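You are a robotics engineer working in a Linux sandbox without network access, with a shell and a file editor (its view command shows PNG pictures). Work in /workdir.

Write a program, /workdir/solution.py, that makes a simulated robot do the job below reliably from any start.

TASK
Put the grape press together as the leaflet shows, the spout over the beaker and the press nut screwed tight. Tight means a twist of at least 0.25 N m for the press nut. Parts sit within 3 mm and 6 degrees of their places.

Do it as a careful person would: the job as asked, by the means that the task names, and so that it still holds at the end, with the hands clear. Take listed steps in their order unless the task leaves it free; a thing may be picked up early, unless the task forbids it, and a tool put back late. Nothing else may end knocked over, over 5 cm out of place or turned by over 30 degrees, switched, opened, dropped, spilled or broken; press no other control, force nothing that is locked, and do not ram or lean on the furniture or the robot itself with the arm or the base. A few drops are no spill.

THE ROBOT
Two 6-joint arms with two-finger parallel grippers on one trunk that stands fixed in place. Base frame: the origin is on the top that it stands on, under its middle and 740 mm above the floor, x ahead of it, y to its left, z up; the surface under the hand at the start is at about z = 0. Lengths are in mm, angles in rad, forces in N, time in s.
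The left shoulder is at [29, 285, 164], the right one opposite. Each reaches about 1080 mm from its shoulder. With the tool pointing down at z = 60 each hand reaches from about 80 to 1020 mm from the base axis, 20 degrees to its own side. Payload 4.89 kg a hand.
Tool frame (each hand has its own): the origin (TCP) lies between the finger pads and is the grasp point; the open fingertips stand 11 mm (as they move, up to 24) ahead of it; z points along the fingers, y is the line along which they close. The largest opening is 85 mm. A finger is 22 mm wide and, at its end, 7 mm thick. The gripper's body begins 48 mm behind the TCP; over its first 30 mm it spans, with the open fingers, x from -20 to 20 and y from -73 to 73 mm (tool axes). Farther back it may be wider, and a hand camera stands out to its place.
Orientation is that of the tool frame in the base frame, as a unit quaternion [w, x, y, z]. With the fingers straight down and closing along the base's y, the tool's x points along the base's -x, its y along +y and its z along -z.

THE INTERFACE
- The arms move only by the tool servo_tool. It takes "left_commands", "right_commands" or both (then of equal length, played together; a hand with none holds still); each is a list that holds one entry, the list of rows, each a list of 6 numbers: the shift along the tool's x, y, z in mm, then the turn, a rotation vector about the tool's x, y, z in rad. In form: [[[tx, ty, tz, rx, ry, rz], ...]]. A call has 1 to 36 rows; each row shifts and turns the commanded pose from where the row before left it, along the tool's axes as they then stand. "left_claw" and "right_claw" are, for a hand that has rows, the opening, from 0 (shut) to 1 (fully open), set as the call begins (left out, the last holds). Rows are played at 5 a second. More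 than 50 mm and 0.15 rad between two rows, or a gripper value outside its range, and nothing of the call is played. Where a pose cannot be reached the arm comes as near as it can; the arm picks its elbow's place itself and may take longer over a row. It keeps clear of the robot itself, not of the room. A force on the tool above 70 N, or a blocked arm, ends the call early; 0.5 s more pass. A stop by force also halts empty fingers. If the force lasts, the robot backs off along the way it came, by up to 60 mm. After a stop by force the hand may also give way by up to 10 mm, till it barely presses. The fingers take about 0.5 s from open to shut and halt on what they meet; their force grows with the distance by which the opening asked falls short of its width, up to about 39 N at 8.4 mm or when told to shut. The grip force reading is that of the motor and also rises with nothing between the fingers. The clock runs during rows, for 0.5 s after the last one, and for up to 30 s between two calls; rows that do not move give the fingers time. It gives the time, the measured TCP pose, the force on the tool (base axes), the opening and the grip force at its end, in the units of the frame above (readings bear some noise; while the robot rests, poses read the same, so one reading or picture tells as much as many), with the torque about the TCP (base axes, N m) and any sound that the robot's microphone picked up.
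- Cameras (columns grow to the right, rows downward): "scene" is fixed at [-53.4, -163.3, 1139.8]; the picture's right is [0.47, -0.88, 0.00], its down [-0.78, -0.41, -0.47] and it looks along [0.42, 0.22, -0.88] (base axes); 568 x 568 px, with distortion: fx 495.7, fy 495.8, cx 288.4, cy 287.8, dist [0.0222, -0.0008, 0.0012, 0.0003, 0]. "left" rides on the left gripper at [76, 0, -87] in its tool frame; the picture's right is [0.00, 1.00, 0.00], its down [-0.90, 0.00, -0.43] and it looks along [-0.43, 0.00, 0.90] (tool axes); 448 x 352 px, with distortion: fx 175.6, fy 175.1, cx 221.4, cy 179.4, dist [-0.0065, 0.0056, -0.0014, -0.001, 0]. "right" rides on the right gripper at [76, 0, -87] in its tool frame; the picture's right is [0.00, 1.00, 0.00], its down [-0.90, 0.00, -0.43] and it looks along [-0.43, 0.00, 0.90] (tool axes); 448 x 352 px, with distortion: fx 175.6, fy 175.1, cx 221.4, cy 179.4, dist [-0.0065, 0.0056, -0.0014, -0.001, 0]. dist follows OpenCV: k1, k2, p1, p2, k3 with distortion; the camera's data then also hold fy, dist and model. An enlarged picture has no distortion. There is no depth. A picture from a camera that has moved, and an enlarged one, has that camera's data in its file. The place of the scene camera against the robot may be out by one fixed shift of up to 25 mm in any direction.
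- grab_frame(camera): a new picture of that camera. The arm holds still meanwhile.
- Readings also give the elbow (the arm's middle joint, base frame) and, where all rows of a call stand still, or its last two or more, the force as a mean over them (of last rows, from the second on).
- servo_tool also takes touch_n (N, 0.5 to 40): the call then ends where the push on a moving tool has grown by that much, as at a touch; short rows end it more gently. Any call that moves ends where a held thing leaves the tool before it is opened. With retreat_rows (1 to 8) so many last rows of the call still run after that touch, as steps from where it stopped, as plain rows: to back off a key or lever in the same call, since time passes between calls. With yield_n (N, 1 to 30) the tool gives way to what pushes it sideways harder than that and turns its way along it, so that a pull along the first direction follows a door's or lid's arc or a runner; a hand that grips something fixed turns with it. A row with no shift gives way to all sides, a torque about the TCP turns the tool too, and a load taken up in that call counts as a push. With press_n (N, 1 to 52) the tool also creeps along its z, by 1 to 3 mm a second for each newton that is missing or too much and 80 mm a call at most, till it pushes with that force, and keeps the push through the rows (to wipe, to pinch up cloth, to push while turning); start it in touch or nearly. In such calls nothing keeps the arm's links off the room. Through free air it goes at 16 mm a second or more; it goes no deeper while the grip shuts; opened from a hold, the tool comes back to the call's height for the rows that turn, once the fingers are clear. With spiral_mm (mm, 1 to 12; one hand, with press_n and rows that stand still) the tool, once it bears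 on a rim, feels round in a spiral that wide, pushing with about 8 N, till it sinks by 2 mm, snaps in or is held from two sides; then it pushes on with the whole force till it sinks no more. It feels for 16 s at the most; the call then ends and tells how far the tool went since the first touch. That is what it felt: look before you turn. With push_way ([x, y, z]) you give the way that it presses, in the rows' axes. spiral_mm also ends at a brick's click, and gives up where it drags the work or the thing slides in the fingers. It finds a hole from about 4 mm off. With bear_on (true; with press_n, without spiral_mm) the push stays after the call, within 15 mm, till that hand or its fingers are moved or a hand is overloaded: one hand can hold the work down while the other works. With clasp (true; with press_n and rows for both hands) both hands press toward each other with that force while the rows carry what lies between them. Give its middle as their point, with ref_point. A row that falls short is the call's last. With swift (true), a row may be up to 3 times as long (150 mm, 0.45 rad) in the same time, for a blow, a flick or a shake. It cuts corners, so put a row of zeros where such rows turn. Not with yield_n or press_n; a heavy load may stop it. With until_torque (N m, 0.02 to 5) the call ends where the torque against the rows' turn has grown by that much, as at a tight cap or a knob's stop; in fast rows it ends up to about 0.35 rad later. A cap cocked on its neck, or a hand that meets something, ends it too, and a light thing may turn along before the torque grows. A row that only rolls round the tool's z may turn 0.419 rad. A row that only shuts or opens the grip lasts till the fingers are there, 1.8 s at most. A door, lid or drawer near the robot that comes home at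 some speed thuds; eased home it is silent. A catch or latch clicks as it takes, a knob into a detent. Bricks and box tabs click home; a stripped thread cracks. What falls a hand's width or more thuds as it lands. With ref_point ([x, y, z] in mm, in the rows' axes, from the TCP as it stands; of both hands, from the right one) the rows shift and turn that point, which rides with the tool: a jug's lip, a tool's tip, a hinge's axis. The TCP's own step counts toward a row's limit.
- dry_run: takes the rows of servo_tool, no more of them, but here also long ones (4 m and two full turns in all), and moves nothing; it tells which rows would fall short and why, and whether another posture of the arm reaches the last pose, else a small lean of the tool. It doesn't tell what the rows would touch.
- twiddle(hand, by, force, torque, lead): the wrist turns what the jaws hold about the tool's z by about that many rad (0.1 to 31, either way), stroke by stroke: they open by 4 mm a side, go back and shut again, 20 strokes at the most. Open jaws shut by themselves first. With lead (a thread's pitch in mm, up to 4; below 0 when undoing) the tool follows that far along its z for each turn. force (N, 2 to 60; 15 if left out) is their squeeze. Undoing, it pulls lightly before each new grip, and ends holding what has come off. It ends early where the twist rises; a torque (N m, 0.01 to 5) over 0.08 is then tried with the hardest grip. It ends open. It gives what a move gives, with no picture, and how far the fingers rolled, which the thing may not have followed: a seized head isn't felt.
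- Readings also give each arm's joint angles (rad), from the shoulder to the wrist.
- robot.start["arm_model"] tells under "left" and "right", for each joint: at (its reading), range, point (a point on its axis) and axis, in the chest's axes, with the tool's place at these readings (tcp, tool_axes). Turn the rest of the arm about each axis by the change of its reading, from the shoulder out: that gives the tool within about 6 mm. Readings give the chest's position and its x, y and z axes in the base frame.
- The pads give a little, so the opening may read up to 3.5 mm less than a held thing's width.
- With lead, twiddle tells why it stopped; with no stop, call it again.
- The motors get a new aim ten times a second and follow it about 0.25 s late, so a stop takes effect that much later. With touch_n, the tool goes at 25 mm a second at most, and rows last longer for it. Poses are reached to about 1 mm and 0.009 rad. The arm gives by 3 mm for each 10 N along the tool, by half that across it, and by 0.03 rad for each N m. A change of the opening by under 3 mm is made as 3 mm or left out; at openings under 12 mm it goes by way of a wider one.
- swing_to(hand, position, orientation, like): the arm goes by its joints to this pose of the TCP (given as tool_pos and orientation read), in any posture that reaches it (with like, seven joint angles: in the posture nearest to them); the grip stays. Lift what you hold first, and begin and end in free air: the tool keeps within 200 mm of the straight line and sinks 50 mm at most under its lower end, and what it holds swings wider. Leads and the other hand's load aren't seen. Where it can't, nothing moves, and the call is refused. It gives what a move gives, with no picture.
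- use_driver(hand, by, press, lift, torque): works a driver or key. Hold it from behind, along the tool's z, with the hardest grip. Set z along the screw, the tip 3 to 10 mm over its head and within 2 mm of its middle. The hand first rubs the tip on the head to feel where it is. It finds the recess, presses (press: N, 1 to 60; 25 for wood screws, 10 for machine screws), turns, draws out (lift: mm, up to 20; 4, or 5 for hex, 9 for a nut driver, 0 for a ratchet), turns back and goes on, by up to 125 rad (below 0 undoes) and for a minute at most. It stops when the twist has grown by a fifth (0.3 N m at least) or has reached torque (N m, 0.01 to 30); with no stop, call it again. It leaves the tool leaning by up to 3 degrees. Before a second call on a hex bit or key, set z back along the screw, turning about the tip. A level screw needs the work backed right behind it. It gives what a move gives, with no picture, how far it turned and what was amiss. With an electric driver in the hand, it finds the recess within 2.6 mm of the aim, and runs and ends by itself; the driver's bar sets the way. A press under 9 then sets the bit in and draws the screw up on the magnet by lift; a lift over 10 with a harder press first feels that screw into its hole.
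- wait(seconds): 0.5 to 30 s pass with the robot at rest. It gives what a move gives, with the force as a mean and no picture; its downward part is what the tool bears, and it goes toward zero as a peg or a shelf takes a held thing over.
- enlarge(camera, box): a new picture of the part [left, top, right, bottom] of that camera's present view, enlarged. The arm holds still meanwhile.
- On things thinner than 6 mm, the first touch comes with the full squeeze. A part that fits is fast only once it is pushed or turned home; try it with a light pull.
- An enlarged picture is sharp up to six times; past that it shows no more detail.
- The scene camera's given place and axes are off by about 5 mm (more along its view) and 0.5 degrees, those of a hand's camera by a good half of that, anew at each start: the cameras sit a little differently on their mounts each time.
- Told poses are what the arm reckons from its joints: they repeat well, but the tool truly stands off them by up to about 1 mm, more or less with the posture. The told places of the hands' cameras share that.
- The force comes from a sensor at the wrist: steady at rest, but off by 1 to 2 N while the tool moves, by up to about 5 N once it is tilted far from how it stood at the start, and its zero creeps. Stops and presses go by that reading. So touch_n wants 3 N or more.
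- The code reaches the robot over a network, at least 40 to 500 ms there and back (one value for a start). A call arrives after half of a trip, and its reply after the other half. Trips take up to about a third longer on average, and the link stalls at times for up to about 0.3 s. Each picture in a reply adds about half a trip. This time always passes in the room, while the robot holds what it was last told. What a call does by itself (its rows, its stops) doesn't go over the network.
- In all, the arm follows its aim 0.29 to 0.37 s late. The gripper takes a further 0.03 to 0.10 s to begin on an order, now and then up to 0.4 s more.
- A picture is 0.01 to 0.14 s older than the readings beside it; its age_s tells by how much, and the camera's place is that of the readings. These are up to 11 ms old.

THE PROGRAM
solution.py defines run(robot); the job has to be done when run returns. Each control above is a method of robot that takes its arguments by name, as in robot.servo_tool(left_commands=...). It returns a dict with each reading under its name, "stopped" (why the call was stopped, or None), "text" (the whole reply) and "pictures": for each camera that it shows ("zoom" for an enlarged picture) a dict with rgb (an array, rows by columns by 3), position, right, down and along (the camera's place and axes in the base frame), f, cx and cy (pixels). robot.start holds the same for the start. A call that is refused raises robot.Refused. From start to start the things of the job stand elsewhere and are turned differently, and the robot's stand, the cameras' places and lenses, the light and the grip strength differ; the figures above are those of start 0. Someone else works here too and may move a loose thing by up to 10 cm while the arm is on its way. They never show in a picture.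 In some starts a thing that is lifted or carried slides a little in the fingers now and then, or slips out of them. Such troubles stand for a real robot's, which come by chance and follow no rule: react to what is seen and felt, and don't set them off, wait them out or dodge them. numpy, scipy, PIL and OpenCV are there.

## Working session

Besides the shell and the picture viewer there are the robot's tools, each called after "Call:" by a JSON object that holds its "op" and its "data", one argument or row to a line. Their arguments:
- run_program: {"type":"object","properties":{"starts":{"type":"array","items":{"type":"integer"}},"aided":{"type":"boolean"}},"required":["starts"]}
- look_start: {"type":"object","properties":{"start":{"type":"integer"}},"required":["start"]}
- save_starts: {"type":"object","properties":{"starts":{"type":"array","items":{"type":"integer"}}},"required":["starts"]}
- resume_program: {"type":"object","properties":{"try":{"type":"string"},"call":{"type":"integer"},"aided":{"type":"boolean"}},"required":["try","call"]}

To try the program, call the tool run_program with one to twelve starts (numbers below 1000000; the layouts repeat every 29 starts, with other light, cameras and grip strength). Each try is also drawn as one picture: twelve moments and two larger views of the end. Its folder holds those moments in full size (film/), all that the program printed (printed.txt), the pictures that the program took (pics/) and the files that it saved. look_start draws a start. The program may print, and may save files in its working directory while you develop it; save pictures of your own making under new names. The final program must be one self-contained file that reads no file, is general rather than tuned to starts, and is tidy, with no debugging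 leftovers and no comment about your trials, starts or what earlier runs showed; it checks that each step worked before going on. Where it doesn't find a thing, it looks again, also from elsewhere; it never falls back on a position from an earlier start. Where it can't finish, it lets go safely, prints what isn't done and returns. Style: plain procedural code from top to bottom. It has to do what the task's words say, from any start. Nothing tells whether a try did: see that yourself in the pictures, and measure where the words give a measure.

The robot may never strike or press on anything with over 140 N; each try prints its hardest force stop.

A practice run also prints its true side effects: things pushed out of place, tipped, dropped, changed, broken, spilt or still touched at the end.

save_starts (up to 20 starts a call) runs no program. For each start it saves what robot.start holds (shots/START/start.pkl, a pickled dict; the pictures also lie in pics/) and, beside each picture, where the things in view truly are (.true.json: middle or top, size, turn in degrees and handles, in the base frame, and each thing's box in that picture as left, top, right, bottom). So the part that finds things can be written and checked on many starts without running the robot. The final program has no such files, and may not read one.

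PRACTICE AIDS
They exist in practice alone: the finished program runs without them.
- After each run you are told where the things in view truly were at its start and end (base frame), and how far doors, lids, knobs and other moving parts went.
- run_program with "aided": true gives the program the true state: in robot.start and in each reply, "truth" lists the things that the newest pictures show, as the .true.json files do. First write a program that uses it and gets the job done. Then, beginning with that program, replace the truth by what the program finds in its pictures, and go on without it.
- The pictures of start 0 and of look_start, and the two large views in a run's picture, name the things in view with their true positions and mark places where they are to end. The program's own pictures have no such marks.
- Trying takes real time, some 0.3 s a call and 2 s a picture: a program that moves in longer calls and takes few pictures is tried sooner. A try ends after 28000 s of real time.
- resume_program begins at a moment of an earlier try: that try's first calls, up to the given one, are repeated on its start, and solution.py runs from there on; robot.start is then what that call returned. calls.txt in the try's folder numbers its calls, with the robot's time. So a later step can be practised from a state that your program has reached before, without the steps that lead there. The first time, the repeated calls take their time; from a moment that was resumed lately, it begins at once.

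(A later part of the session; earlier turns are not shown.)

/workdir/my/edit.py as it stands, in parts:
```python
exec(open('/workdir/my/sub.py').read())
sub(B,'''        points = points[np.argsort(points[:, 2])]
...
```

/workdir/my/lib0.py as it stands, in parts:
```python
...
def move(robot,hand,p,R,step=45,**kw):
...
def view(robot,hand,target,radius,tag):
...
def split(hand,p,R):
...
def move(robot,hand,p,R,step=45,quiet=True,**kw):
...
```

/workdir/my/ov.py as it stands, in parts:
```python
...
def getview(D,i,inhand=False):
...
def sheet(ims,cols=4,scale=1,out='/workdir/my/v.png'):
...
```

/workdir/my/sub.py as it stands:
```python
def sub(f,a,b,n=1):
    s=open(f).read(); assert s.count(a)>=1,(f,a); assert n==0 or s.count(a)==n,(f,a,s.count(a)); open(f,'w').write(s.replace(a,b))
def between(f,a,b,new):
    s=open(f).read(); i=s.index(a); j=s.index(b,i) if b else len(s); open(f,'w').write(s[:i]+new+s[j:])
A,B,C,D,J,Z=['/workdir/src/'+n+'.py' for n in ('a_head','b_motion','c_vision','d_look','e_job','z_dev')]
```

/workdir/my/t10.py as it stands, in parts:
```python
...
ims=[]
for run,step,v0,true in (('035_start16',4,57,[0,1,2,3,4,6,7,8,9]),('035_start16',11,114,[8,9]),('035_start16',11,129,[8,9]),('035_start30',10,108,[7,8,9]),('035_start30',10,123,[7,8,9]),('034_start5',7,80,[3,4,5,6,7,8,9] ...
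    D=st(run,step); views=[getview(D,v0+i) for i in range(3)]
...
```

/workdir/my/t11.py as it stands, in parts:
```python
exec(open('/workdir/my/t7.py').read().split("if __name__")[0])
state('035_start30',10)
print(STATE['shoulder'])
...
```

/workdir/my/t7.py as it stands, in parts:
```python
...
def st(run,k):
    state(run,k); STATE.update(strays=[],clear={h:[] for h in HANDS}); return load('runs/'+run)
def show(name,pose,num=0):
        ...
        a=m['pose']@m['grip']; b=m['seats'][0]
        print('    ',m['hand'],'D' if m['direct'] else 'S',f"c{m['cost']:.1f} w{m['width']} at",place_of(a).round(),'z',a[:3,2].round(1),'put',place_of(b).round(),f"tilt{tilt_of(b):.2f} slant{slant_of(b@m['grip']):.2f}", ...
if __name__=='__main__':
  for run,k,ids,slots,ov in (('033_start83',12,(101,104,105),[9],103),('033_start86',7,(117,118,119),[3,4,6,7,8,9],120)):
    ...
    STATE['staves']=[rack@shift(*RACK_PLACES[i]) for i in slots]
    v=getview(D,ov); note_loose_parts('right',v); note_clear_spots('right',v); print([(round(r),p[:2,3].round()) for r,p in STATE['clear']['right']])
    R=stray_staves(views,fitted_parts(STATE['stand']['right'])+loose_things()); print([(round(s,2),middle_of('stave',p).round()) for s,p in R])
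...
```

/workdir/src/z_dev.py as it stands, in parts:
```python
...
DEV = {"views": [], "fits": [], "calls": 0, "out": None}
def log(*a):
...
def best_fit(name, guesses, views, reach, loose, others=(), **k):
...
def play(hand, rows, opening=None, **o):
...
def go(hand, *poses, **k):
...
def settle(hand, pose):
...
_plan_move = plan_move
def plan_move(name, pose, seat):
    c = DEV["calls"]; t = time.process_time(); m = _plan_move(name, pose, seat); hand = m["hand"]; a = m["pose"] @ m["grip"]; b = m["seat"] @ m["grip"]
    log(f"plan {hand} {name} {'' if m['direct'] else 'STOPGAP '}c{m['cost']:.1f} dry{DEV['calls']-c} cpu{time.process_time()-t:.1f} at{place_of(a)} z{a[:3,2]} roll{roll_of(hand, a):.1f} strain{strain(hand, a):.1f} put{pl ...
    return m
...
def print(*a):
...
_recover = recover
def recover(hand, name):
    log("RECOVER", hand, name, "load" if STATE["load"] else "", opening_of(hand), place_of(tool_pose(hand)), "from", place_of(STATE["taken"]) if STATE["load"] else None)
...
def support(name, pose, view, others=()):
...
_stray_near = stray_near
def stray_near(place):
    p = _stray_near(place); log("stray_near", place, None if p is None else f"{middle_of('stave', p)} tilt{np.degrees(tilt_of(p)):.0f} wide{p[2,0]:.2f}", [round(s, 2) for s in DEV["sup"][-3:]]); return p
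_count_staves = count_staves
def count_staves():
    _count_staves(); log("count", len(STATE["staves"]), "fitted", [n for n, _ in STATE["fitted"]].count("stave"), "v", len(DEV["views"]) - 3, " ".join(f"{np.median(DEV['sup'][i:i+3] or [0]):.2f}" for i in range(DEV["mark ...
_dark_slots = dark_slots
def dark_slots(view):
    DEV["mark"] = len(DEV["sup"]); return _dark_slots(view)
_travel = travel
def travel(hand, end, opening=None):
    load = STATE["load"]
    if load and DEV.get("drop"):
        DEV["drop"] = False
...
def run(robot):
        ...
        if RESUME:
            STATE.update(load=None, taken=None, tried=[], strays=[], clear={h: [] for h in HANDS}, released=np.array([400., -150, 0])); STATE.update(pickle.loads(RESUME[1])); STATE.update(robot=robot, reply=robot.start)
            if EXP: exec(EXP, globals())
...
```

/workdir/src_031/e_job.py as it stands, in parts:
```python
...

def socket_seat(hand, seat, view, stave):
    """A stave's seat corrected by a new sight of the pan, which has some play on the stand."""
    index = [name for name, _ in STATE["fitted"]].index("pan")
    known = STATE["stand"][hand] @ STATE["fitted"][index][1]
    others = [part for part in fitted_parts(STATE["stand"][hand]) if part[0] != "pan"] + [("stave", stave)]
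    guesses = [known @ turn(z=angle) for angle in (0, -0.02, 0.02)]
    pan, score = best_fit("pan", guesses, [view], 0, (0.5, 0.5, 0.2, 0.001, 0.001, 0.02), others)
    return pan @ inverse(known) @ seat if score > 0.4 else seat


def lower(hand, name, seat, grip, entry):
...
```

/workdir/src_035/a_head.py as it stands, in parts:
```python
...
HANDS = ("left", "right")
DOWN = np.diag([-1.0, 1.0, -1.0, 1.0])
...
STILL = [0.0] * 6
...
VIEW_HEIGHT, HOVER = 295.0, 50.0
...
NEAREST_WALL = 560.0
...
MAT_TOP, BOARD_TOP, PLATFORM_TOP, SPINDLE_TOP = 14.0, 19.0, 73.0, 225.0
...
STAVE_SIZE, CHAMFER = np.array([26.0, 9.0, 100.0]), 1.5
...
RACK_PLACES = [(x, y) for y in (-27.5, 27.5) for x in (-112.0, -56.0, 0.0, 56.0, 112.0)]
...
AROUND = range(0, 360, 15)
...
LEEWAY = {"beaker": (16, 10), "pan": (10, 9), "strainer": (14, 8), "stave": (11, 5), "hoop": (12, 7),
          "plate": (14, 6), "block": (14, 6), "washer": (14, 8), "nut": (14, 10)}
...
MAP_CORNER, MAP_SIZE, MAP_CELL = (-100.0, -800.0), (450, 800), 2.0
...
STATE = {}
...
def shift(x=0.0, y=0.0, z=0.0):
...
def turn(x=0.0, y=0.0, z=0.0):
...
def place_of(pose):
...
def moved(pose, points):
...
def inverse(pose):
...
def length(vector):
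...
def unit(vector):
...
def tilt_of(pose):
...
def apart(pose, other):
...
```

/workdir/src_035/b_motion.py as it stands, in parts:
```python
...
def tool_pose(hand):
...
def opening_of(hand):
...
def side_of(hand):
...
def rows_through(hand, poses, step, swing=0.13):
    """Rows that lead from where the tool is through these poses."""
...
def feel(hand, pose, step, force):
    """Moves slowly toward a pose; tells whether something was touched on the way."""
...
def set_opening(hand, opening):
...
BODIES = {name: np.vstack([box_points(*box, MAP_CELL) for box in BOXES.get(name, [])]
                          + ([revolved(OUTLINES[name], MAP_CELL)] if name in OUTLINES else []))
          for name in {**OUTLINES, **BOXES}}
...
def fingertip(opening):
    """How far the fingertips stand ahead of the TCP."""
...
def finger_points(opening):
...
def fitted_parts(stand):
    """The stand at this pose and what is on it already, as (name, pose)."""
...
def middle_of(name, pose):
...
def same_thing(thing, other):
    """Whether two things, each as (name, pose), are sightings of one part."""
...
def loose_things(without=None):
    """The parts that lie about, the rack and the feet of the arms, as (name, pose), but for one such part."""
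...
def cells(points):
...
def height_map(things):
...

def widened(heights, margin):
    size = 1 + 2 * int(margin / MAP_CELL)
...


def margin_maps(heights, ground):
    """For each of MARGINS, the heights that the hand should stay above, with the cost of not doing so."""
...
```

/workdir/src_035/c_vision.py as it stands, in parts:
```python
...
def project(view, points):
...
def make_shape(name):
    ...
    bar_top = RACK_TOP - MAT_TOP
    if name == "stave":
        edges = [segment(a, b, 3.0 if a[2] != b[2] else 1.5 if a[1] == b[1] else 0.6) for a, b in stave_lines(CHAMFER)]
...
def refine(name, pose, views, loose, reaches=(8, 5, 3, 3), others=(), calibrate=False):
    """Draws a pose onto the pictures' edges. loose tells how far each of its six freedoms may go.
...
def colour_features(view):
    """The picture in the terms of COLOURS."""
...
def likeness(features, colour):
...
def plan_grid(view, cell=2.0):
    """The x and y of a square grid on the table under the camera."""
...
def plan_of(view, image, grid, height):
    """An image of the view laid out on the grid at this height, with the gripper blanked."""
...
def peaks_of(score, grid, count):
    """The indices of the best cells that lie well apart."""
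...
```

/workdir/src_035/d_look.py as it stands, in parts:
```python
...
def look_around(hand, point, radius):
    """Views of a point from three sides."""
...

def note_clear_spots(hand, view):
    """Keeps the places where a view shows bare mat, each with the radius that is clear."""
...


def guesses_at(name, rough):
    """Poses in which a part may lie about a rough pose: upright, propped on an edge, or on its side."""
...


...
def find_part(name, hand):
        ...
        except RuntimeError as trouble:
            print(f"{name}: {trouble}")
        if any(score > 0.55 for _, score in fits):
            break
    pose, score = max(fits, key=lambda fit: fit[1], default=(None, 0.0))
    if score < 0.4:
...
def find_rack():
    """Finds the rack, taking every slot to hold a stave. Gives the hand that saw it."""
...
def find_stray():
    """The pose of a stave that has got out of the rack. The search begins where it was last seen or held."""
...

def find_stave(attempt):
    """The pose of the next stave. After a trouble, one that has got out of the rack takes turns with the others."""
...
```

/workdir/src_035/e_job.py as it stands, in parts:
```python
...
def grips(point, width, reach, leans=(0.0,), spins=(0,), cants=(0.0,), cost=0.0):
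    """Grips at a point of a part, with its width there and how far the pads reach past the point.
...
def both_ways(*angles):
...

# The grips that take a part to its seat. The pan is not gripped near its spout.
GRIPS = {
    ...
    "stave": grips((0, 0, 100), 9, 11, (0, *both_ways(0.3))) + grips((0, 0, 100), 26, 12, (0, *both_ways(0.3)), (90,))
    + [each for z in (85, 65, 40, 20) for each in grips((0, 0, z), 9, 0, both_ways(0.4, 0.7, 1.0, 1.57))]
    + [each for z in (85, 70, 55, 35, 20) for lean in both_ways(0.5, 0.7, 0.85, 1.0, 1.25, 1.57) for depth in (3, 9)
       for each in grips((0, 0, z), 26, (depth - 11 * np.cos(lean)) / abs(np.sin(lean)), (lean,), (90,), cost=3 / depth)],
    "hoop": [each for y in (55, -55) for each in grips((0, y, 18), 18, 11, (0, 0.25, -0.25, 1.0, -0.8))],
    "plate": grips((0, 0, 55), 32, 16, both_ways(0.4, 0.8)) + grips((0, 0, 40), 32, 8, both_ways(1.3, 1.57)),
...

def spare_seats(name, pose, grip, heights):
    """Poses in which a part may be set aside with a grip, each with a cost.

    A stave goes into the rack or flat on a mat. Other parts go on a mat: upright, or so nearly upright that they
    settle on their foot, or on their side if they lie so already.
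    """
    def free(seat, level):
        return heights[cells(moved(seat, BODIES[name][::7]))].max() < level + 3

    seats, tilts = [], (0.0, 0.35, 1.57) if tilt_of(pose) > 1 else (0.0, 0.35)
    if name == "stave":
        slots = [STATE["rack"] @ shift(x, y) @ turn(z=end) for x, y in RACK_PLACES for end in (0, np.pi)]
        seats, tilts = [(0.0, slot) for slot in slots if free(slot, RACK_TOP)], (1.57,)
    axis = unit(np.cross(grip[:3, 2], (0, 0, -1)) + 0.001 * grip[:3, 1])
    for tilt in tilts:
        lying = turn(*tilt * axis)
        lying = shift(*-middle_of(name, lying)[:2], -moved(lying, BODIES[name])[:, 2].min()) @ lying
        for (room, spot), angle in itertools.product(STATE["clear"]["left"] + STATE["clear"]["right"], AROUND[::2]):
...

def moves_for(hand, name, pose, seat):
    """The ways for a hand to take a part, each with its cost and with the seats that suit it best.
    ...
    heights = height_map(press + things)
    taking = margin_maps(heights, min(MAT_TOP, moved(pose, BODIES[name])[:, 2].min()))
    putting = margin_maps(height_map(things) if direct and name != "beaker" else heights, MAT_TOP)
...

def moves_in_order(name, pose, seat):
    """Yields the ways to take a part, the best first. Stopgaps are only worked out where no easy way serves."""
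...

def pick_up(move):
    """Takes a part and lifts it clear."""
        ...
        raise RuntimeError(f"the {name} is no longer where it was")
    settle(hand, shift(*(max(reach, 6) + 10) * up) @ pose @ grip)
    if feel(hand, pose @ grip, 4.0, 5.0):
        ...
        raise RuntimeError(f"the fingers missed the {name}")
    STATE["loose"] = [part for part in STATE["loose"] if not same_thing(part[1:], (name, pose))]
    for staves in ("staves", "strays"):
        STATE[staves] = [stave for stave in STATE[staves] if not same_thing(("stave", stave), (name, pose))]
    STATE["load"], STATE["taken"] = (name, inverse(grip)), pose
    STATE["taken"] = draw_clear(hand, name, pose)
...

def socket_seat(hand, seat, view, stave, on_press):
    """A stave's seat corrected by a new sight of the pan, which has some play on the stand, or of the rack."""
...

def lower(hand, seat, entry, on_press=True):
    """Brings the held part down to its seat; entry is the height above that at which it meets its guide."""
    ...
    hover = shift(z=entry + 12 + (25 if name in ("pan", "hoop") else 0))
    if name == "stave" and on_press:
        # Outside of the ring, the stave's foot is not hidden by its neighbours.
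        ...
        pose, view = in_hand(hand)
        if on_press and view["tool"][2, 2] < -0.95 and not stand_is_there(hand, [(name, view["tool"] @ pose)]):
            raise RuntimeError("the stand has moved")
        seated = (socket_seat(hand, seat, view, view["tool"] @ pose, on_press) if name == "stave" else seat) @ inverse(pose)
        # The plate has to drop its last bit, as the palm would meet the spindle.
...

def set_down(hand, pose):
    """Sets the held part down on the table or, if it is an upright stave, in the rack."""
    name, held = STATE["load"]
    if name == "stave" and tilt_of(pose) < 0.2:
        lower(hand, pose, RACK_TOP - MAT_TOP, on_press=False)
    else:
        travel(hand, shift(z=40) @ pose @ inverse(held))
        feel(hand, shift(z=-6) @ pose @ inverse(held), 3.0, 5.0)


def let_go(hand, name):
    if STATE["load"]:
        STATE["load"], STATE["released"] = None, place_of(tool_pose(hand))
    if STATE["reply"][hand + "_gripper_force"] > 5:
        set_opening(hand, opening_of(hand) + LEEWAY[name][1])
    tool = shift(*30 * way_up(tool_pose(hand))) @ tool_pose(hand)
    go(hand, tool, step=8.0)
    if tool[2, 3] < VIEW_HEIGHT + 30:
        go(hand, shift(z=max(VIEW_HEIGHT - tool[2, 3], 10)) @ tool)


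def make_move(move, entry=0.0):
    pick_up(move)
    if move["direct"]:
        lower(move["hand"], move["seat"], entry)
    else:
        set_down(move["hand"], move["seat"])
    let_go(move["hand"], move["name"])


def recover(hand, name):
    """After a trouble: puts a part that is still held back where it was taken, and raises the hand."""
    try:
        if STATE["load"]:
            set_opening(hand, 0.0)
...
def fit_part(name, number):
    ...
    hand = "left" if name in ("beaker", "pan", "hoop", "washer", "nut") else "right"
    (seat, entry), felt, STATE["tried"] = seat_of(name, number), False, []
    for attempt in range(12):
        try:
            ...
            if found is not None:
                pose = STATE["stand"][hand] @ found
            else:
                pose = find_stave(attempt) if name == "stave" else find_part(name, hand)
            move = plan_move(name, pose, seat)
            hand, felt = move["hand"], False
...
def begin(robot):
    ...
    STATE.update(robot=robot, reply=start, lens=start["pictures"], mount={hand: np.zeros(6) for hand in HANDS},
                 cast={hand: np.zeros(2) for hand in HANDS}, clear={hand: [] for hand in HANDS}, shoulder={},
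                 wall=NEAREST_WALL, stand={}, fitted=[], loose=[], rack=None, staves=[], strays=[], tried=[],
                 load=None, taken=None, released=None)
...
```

View /workdir/shots/1/pics/000_scene.png

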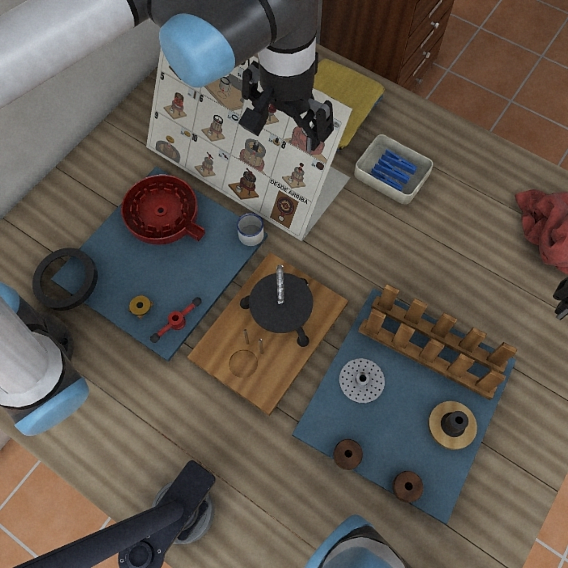

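```bash
cd /workdir && python3 - <<'E'
exec(open('my/sub.py').read())
# count
between(D,'def dark_slots(view):','def stray_near(place):','''def count_staves():
    """Looks anew which of the rack's slots hold a stave."""
    hand = find_rack()
    views, bars = look_around(hand, moved(STATE["rack"], (0, 0, 60)), 160), [("bars", STATE["rack"])]
    poses = [refine("stave", slot, views, (0.9, 0.9, 0.3, 0.01, 0.01, 0.005), (5, 4, 3), bars) for slot in STATE["staves"]]
    STATE["staves"] = [pose for pose in poses if np.median([support("stave", pose, view, bars) for view in views]) > 0.45]


''')
between(D,'def find_stave(attempt):',None,'''def find_stave(troubles):
    """The pose of the next stave. One that has got out of the rack comes first, but is put off if it gives trouble."""
    if troubles or not STATE["staves"]:
        count_staves()
    missing = len(RACK_PLACES) - len(STATE["staves"]) - [name for name, _ in STATE["fitted"]].count("stave")
    if missing <= 0:
        STATE["strays"] = []
    elif troubles % 2 or not STATE["staves"]:
        return find_stray()
    return STATE["staves"][troubles // 3 % len(STATE["staves"])]
''')
between(D,'def note_clear_spots(hand, view):','def guesses_at','''def note_mat(hand, view):
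    """Keeps the outline of the mat on a hand's side, and its bare spots, each with the radius that is clear."""
    grid = plan_grid(view)
    mat = plan_of(view, likeness(colour_features(view), "mat"), grid, MAT_TOP) > 0.05
    mat &= side_of(hand) * (grid[..., 1] - STATE["stand"][hand][1, 3]) > 0
    room = 2 * cv2.distanceTransform(mat.astype(np.uint8), cv2.DIST_L2, 3)
    seen = [(float(room[peak]), shift(*grid[peak], MAT_TOP)) for peak in peaks_of(room, grid, 6) if room[peak] > 35]
    if seen:
        solid = cv2.morphologyEx(mat.astype(np.uint8), cv2.MORPH_OPEN, np.ones((5, 5), np.uint8)) > 0
        STATE["clear"][hand] = seen
        STATE["mats"][hand] = cv2.boxPoints(cv2.minAreaRect(grid[solid].astype(np.float32)))


''')
sub(D,'note_clear_spots(hand, view)','note_mat(hand, view)')
sub(B,'''def widened(heights, margin):''','''def ground_map(level):
    """The heights of the mats, and this level around them."""
    heights = np.full(MAP_SIZE, min(level, MAT_TOP), np.float32)
    for corners in STATE["mats"].values():
        cv2.fillConvexPoly(heights, np.transpose(cells(corners)[::-1]).astype(np.int32), MAT_TOP)
    return heights


def widened(heights, margin):''')
# grips
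sub(J,'''# The grips that take a part to its seat.''','''def corner_grips(width, spin, depth, cost):
    """Grips on a lying stave, with which a corner of the pads comes this far past its middle."""
    return [each for z in (82, 65, 45, 20) for lean in both_ways(0.5, 0.7, 0.85, 1.0, 1.25, 1.57)
            for each in grips((np.sign(lean) * (11 * np.cos(lean) - depth), 0, z - 11 * abs(np.sin(lean))),
                              width, 0, (lean,), (spin,), cost=cost)]


# The grips that take a part to its seat.''')
between(J,'    + [each for z in (85, 65, 40, 20)','    "hoop": [each for y in (55, -55) for each in grips((0, y, 18), 18, 11, (0, 0.25','''    + corner_grips(26, 90, 3, 1.0) + corner_grips(26, 90, 9, 0.3) + corner_grips(9, 0, -6, 1.5) + corner_grips(9, 0, 6, 0.3),
''')
between(J,'def spare_seats(name, pose, grip, heights):','def moves_for','''def spare_seats(name, pose, grip, heights):
    """Poses in which a part may be set aside on a mat with a grip, each with a cost.

    It goes upright, or so nearly upright that it settles on its foot, or on its side if it lies so already.
    """
    seats, axis = [], unit(np.cross(grip[:3, 2], (0, 0, -1)) + 0.001 * grip[:3, 1])
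    for tilt in (0.0, 1.57) if name == "stave" else (0.0, 0.35, 1.57) if tilt_of(pose) > 1 else (0.0, 0.35):
        lying = turn(*tilt * axis)
        lying = shift(*-middle_of(name, lying)[:2], -moved(lying, BODIES[name])[:, 2].min()) @ lying
        for (room, spot), angle in itertools.product(STATE["clear"]["left"] + STATE["clear"]["right"], AROUND[::2]):
            seat = spot @ turn(z=np.radians(angle)) @ lying
            if heights[cells(moved(seat, BODIES[name][::7]))].max() < MAT_TOP + 3:
                seats.append((3 * tilt + 60 / room, seat))
    return seats


''')
sub(J,'taking = margin_maps(heights, min(MAT_TOP, moved(pose, BODIES[name])[:, 2].min()))','taking = margin_maps(heights, ground_map(moved(pose, BODIES[name])[:, 2].min()))')
between(J,'def moves_in_order(name, pose, seat):','def plan_move','''def drags_for(hand, pose):
    """The ways for a hand to drag a flat stave with shut fingers to where there is room to grip it."""
    level = moved(pose, BODIES["stave"])[:, 2].min()
    heights = height_map(fitted_parts(STATE["stand"][hand]) + loose_things(("stave", pose)))
    heights = np.maximum(heights, np.where(ground_map(0.0) > level + 5, MAT_TOP, -100.0).astype(np.float32))
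    maps, heading = margin_maps(heights, level), np.arctan2(pose[1, 2], pose[0, 2])
    top = shift(*middle_of("stave", pose)) @ shift(z=STAVE_SIZE[1] / 2 + fingertip(0))
    grips_after = [end @ way["grip"] for way in corner_grips(26, 90, 3, 0.0)[4:6]
                   for end in (np.eye(4), shift(z=STAVE_SIZE[2]) @ turn(x=np.pi))]
    core, moves = BODIES["stave"] * [0.6, 1, 0.94] + [0, 0, 3], []
    for spin, angle in itertools.product(heading + np.arange(4) * np.pi / 2, heading + np.arange(8) * np.pi / 4):
        tool, effort = top @ turn(z=spin) @ DOWN, 0.0
        for distance in range(0, 221, 20):
            away = shift(distance * np.cos(angle), distance * np.sin(angle))
            effort = max(effort, cost_of(hand, away @ tool, finger_points(0), maps))
            if effort >= 20 or (distance and heights[cells(moved(away @ pose, core))].max() > level + 5):
                break
            after = min(cost_of(taker, away @ pose @ grip, finger_points(37), maps) for taker in HANDS for grip in grips_after)
            if distance and after < 20:
                cost = 12 + effort + after + distance / 100 + length(place_of(tool) - STATE["shoulder"][hand]) / 300
                moves.append({"cost": cost, "hand": hand, "name": "stave", "pose": pose, "grip": inverse(pose) @ tool,
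                              "width": 0, "direct": False, "seats": [away @ pose]})
    return moves


def moves_in_order(name, pose, seat):
    """Yields the ways to take a part, the best first. Stopgaps are only worked out where no easy way serves."""
    moves = [] if seat is None else [move for hand in HANDS for move in moves_for(hand, name, pose, seat)]
    yield from sorted([move for move in moves if move["cost"] < 8], key=lambda move: move["cost"])
    moves = [move for move in moves if move["cost"] >= 8]
    for hand in HANDS:
        moves += moves_for(hand, name, pose, None)
        if name == "stave" and abs(pose[2, 1]) > 0.93:
            moves += drags_for(hand, pose)
    yield from sorted(moves, key=lambda move: move["cost"])


''')
sub(J,'''def pick_up(move):''','''def forget(name, pose):
    """Strikes a part from the things that lie about."""
    STATE["loose"] = [part for part in STATE["loose"] if not same_thing(part[1:], (name, pose))]
    for staves in ("staves", "strays"):
        STATE[staves] = [stave for stave in STATE[staves] if not same_thing(("stave", stave), (name, pose))]


def drag(move):
    """Presses the shut fingers on a flat stave, and draws it along."""
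    hand, tool, end = move["hand"], move["pose"] @ move["grip"], move["seat"] @ move["grip"]
    travel(hand, shift(z=HOVER) @ tool, opening=0.0)
    settle(hand, shift(z=20) @ tool)
    if not feel(hand, shift(z=-7) @ tool, 3.0, 4.0) or apart(tool_pose(hand), tool) > 6:
        raise RuntimeError("the fingers missed the stave")
    play(hand, rows_through(hand, [end @ inverse(tool) @ tool_pose(hand)], 6.0), press_n=6)
    forget("stave", move["pose"])
    go(hand, shift(z=25) @ tool_pose(hand), step=8.0)


def pick_up(move):''')
between(J,'''    STATE["loose"] = [part for part in STATE["loose"] if not same_thing(part[1:], (name, pose))]
    for staves in ("staves", "strays"):
        STATE[staves] = [stave for stave in STATE[staves] if not same_thing(("stave", stave), (name, pose))]
    STATE["load"], STATE["taken"]''','''    STATE["load"], STATE["taken"]''','''    forget(name, pose)
''')
sub(J,'settle(hand, shift(*(max(reach, 6) + 10) * up) @ pose @ grip)','settle(hand, shift(*(max(reach, 9) + 10) * up) @ pose @ grip)')
between(J,'def socket_seat(','def lower(','''def socket_seat(hand, seat, view, stave):
    """A stave's seat corrected by a new sight of the pan, which has some play on the stand."""
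    others = fitted_parts(STATE["stand"][hand])
    _, known = others.pop([name for name, _ in others].index("pan"))
    guesses, loose = [known @ turn(z=angle) for angle in (0, -0.02, 0.02)], (0.5, 0.5, 0.2, 0.001, 0.001, 0.02)
    pose, score = best_fit("pan", guesses, [view], 0, loose, others + [("stave", stave)])
    return pose @ inverse(known) @ seat if score > 0.4 else seat


''')
sub(J,'def lower(hand, seat, entry, on_press=True):','def lower(hand, seat, entry):')
sub(J,'if name == "stave" and on_press:','if name == "stave":')
sub(J,'if on_press and view["tool"]','if view["tool"]')
sub(J,', view["tool"] @ pose, on_press)',', view["tool"] @ pose)')
between(J,'def set_down(hand, pose):','def recover(','''def set_down(hand, pose):
    """Lowers the held part toward a pose until it is felt to rest."""
    tool = pose @ inverse(STATE["load"][1])
    travel(hand, shift(z=40) @ tool)
    settle(hand, shift(z=22) @ tool)
    feel(hand, shift(z=-6) @ tool, 2.5, 4.0)


def let_go(hand, name):
    if STATE["load"]:
        STATE["load"], STATE["released"] = None, place_of(tool_pose(hand))
    if STATE["reply"][hand + "_gripper_force"] > 5:
        set_opening(hand, opening_of(hand) + LEEWAY[name][1])
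    tool = shift(*30 * way_up(tool_pose(hand))) @ tool_pose(hand)
    go(hand, tool, step=8.0)
    if tool[2, 3] < VIEW_HEIGHT + 30:
        play(hand, rows_through(hand, [shift(z=max(VIEW_HEIGHT - tool[2, 3], 10)) @ tool], 40.0) + [STILL])


def make_move(move, entry=0.0):
    if move["direct"]:
        pick_up(move)
        lower(move["hand"], move["seat"], entry)
    elif move["width"]:
        pick_up(move)
        set_down(move["hand"], move["seat"])
    else:
        drag(move)
    if move["name"] == "stave" and not move["direct"]:
        STATE["strays"].append(move["seat"])
    let_go(move["hand"], move["name"])


''')
sub(J,'''    (seat, entry), felt, STATE["tried"] = seat_of(name, number), False, []
    for attempt in range(12):''','''    (seat, entry), felt, troubles, STATE["tried"] = seat_of(name, number), False, 0, []
    for attempt in range(14):''')
sub(J,'''                pose = STATE["stand"][hand] @ found
            else:
                pose = find_stave(attempt) if''','''                pose = STATE["stand"][hand] @ found
            else:
                troubles += felt
                pose = find_stave(troubles) if''')
sub(J,'''            print(f"{name}: {trouble}")
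            recover(hand, name)
    raise RuntimeError(f"the {name} could not''','''            print(f"{name}: {trouble}")
            troubles, felt = troubles + 1, False
            recover(hand, name)
    raise RuntimeError(f"the {name} could not''')
sub(J,'clear={hand: [] for hand in HANDS}, shoulder={},\n                 wall=NEAREST_WALL,','clear={hand: [] for hand in HANDS}, mats={},\n                 shoulder={}, wall=NEAREST_WALL,')
between(Z,'_count_staves = count_staves','_travel = travel','''_count_staves = count_staves
def count_staves():
    _count_staves(); log("count", len(STATE["staves"]), "fitted", [n for n, _ in STATE["fitted"]].count("stave"), "v", len(DEV["views"]) - 3, "".join(str(int(10 * np.median(DEV['sup'][-30:][i:i+3]))) for i in range(0, 30, 3)))
''')
sub(Z,'strays=[], clear=','strays=[], mats={}, clear=')
sub(Z,"{'' if m['direct'] else 'STOPGAP '}","{'' if m['direct'] else 'STOPGAP w%d tilt%.1f ' % (m['width'], tilt_of(m['seat']))}")
E
sed -i 's/note_clear_spots/note_mat/g; s/strays=\[\],clear/strays=[],mats={},clear/' my/t7.py
cat > my/t12.py <<'E'
exec(open('/workdir/my/t7.py').read().split("if __name__")[0])
import re
def fin(D,k): return D['fits'][k]['pose']
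def top(pose,n=4):
    t=time.time(); M=list(itertools.islice(moves_in_order('stave',pose,seat_of('stave',8)[0]),3000)); print('  moves',len(M),'cpu',round(time.time()-t,1),'mid',middle_of('stave',pose).round())
    for m in M[:n]:
        a=m['pose']@m['grip']; b=m['seats'][0]
        print('    ',m['hand'],f"c{m['cost']:.1f} w{m['width']} at",place_of(a).round(),'z',a[:3,2].round(1),'put',middle_of('stave',b).round(),f"tilt{tilt_of(b):.2f} z",(b@m['grip'])[:3,2].round(1))
ims=[]
for run,step,ks,slots in (('035_start16',11,(84,),(8,9)),('035_start30',10,(106,174,167),(7,8,9)),('035_start36',8,None,())):
    D=st(run,step); L=open(f'runs/{run}/log.txt').read()
    for vid in sorted({int(x) for x in re.findall(r'loose v(\d+)',L)})[:2]+[max(int(x) for x in re.findall(r'loose v(\d+)',L[:L.index('=== STEP 4 ')]))]:
        v=getview(D,vid); note_mat(v['hand'],v)
        if len(ims)<8 and len(ims)%4<2 or 1:
            im=v['rgb'].copy(); cv2.polylines(im,[project(v,np.c_[STATE['mats'][v['hand']],[14]*4]).round().astype(np.int32)],True,(0,255,0),1); ims.append(im)
    print(run,{h:np.round(c).tolist() for h,c in STATE['mats'].items()})
    if ks is None: ks=[int(x) for x in re.findall(r'stray#(\d+)',L)][1:2]
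    else: STATE['staves']=[STATE['rack']@shift(*RACK_PLACES[i]) for i in slots]
    for k in ks: top(fin(D,k))
sheet([ims[i] for i in (0,1,3,4,6,7)],3,1.1)
E
python3 my/t12.py
```

```text
035_start16 {'right': [[190.0, -65.0], [195.0, -364.0], [522.0, -359.0], [518.0, -60.0]], 'left': [[195.0, 498.0], [195.0, 200.0], [523.0, 200.0], [523.0, 498.0]]}
  moves 72 cpu 0.8 mid [478. -42.   6.]
     right c22.8 w0 at [478. -42.  34.] z [ 0. -0. -1.] put [578. -41.   6.] tilt1.58 z [ 0. -0. -1.]
     left c23.0 w0 at [478. -42.  34.] z [ 0. -0. -1.] put [578. -41.   6.] tilt1.58 z [ 0. -0. -1.]
     right c23.2 w0 at [478. -42.  34.] z [ 0. -0. -1.] put [578. -41.   6.] tilt1.58 z [ 0. -0. -1.]
     right c23.3 w0 at [478. -42.  34.] z [ 0. -0. -1.] put [578. -41.   6.] tilt1.58 z [ 0. -0. -1.]
035_start30 {'right': [[210.0, -79.0], [236.0, -378.0], [564.0, -349.0], [538.0, -50.0]], 'left': [[188.0, 193.0], [516.0, 193.0], [516.0, 493.0], [188.0, 493.0]]}
  moves 175 cpu 4.5 mid [ 355. -176.   19.]
     left c10.6 w26 at [ 352. -177.   41.] z [ 0.6  0.3 -0.7] put [ 313. -223.   64.] tilt0.00 z [ 0.7 -0.4 -0.7]
     left c10.8 w26 at [ 356. -175.   42.] z [ 0.5  0.3 -0.8] put [ 313. -223.   64.] tilt0.00 z [ 0.8 -0.  -0.5]
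     left c11.0 w26 at [ 374. -164.   41.] z [ 0.6  0.3 -0.7] put [414. 249.  64.] tilt0.00 z [-0.  -0.8 -0.7]
     left c11.0 w26 at [ 367. -169.   37.] z [ 0.8  0.4 -0.5] put [ 313. -223.   64.] tilt0.00 z [ 0.4 -0.2 -0.9]
  moves 0 cpu 0.3 mid [ 490. -151.   27.]
  moves 0 cpu 0.3 mid [ 491. -153.   38.]
035_start36 {'right': [[185.0, -84.0], [221.0, -383.0], [547.0, -343.0], [511.0, -44.0]], 'left': [[182.0, 486.0], [197.0, 186.0], [526.0, 202.0], [511.0, 502.0]]}
  moves 365 cpu 9.9 mid [532.   9.   5.]
     left c13.2 w26 at [539.  44.  30.] z [-0.1 -0.5 -0.9] put [ 289. -172.   64.] tilt0.00 z [ 0.4 -0.7 -0.5]
     left c13.2 w26 at [539.  44.  30.] z [-0.1 -0.5 -0.9] put [ 289. -172.   64.] tilt0.00 z [ 0.4  0.7 -0.5]
     left c13.2 w26 at [536.  27.  29.] z [-0.1 -0.5 -0.9] put [ 289. -172.   64.] tilt0.00 z [ 0.4  0.7 -0.5]
     left c13.2 w26 at [536.  27.  29.] z [-0.1 -0.5 -0.9] put [ 289. -172.   64.] tilt0.00 z [ 0.7 -0.4 -0.5]
```

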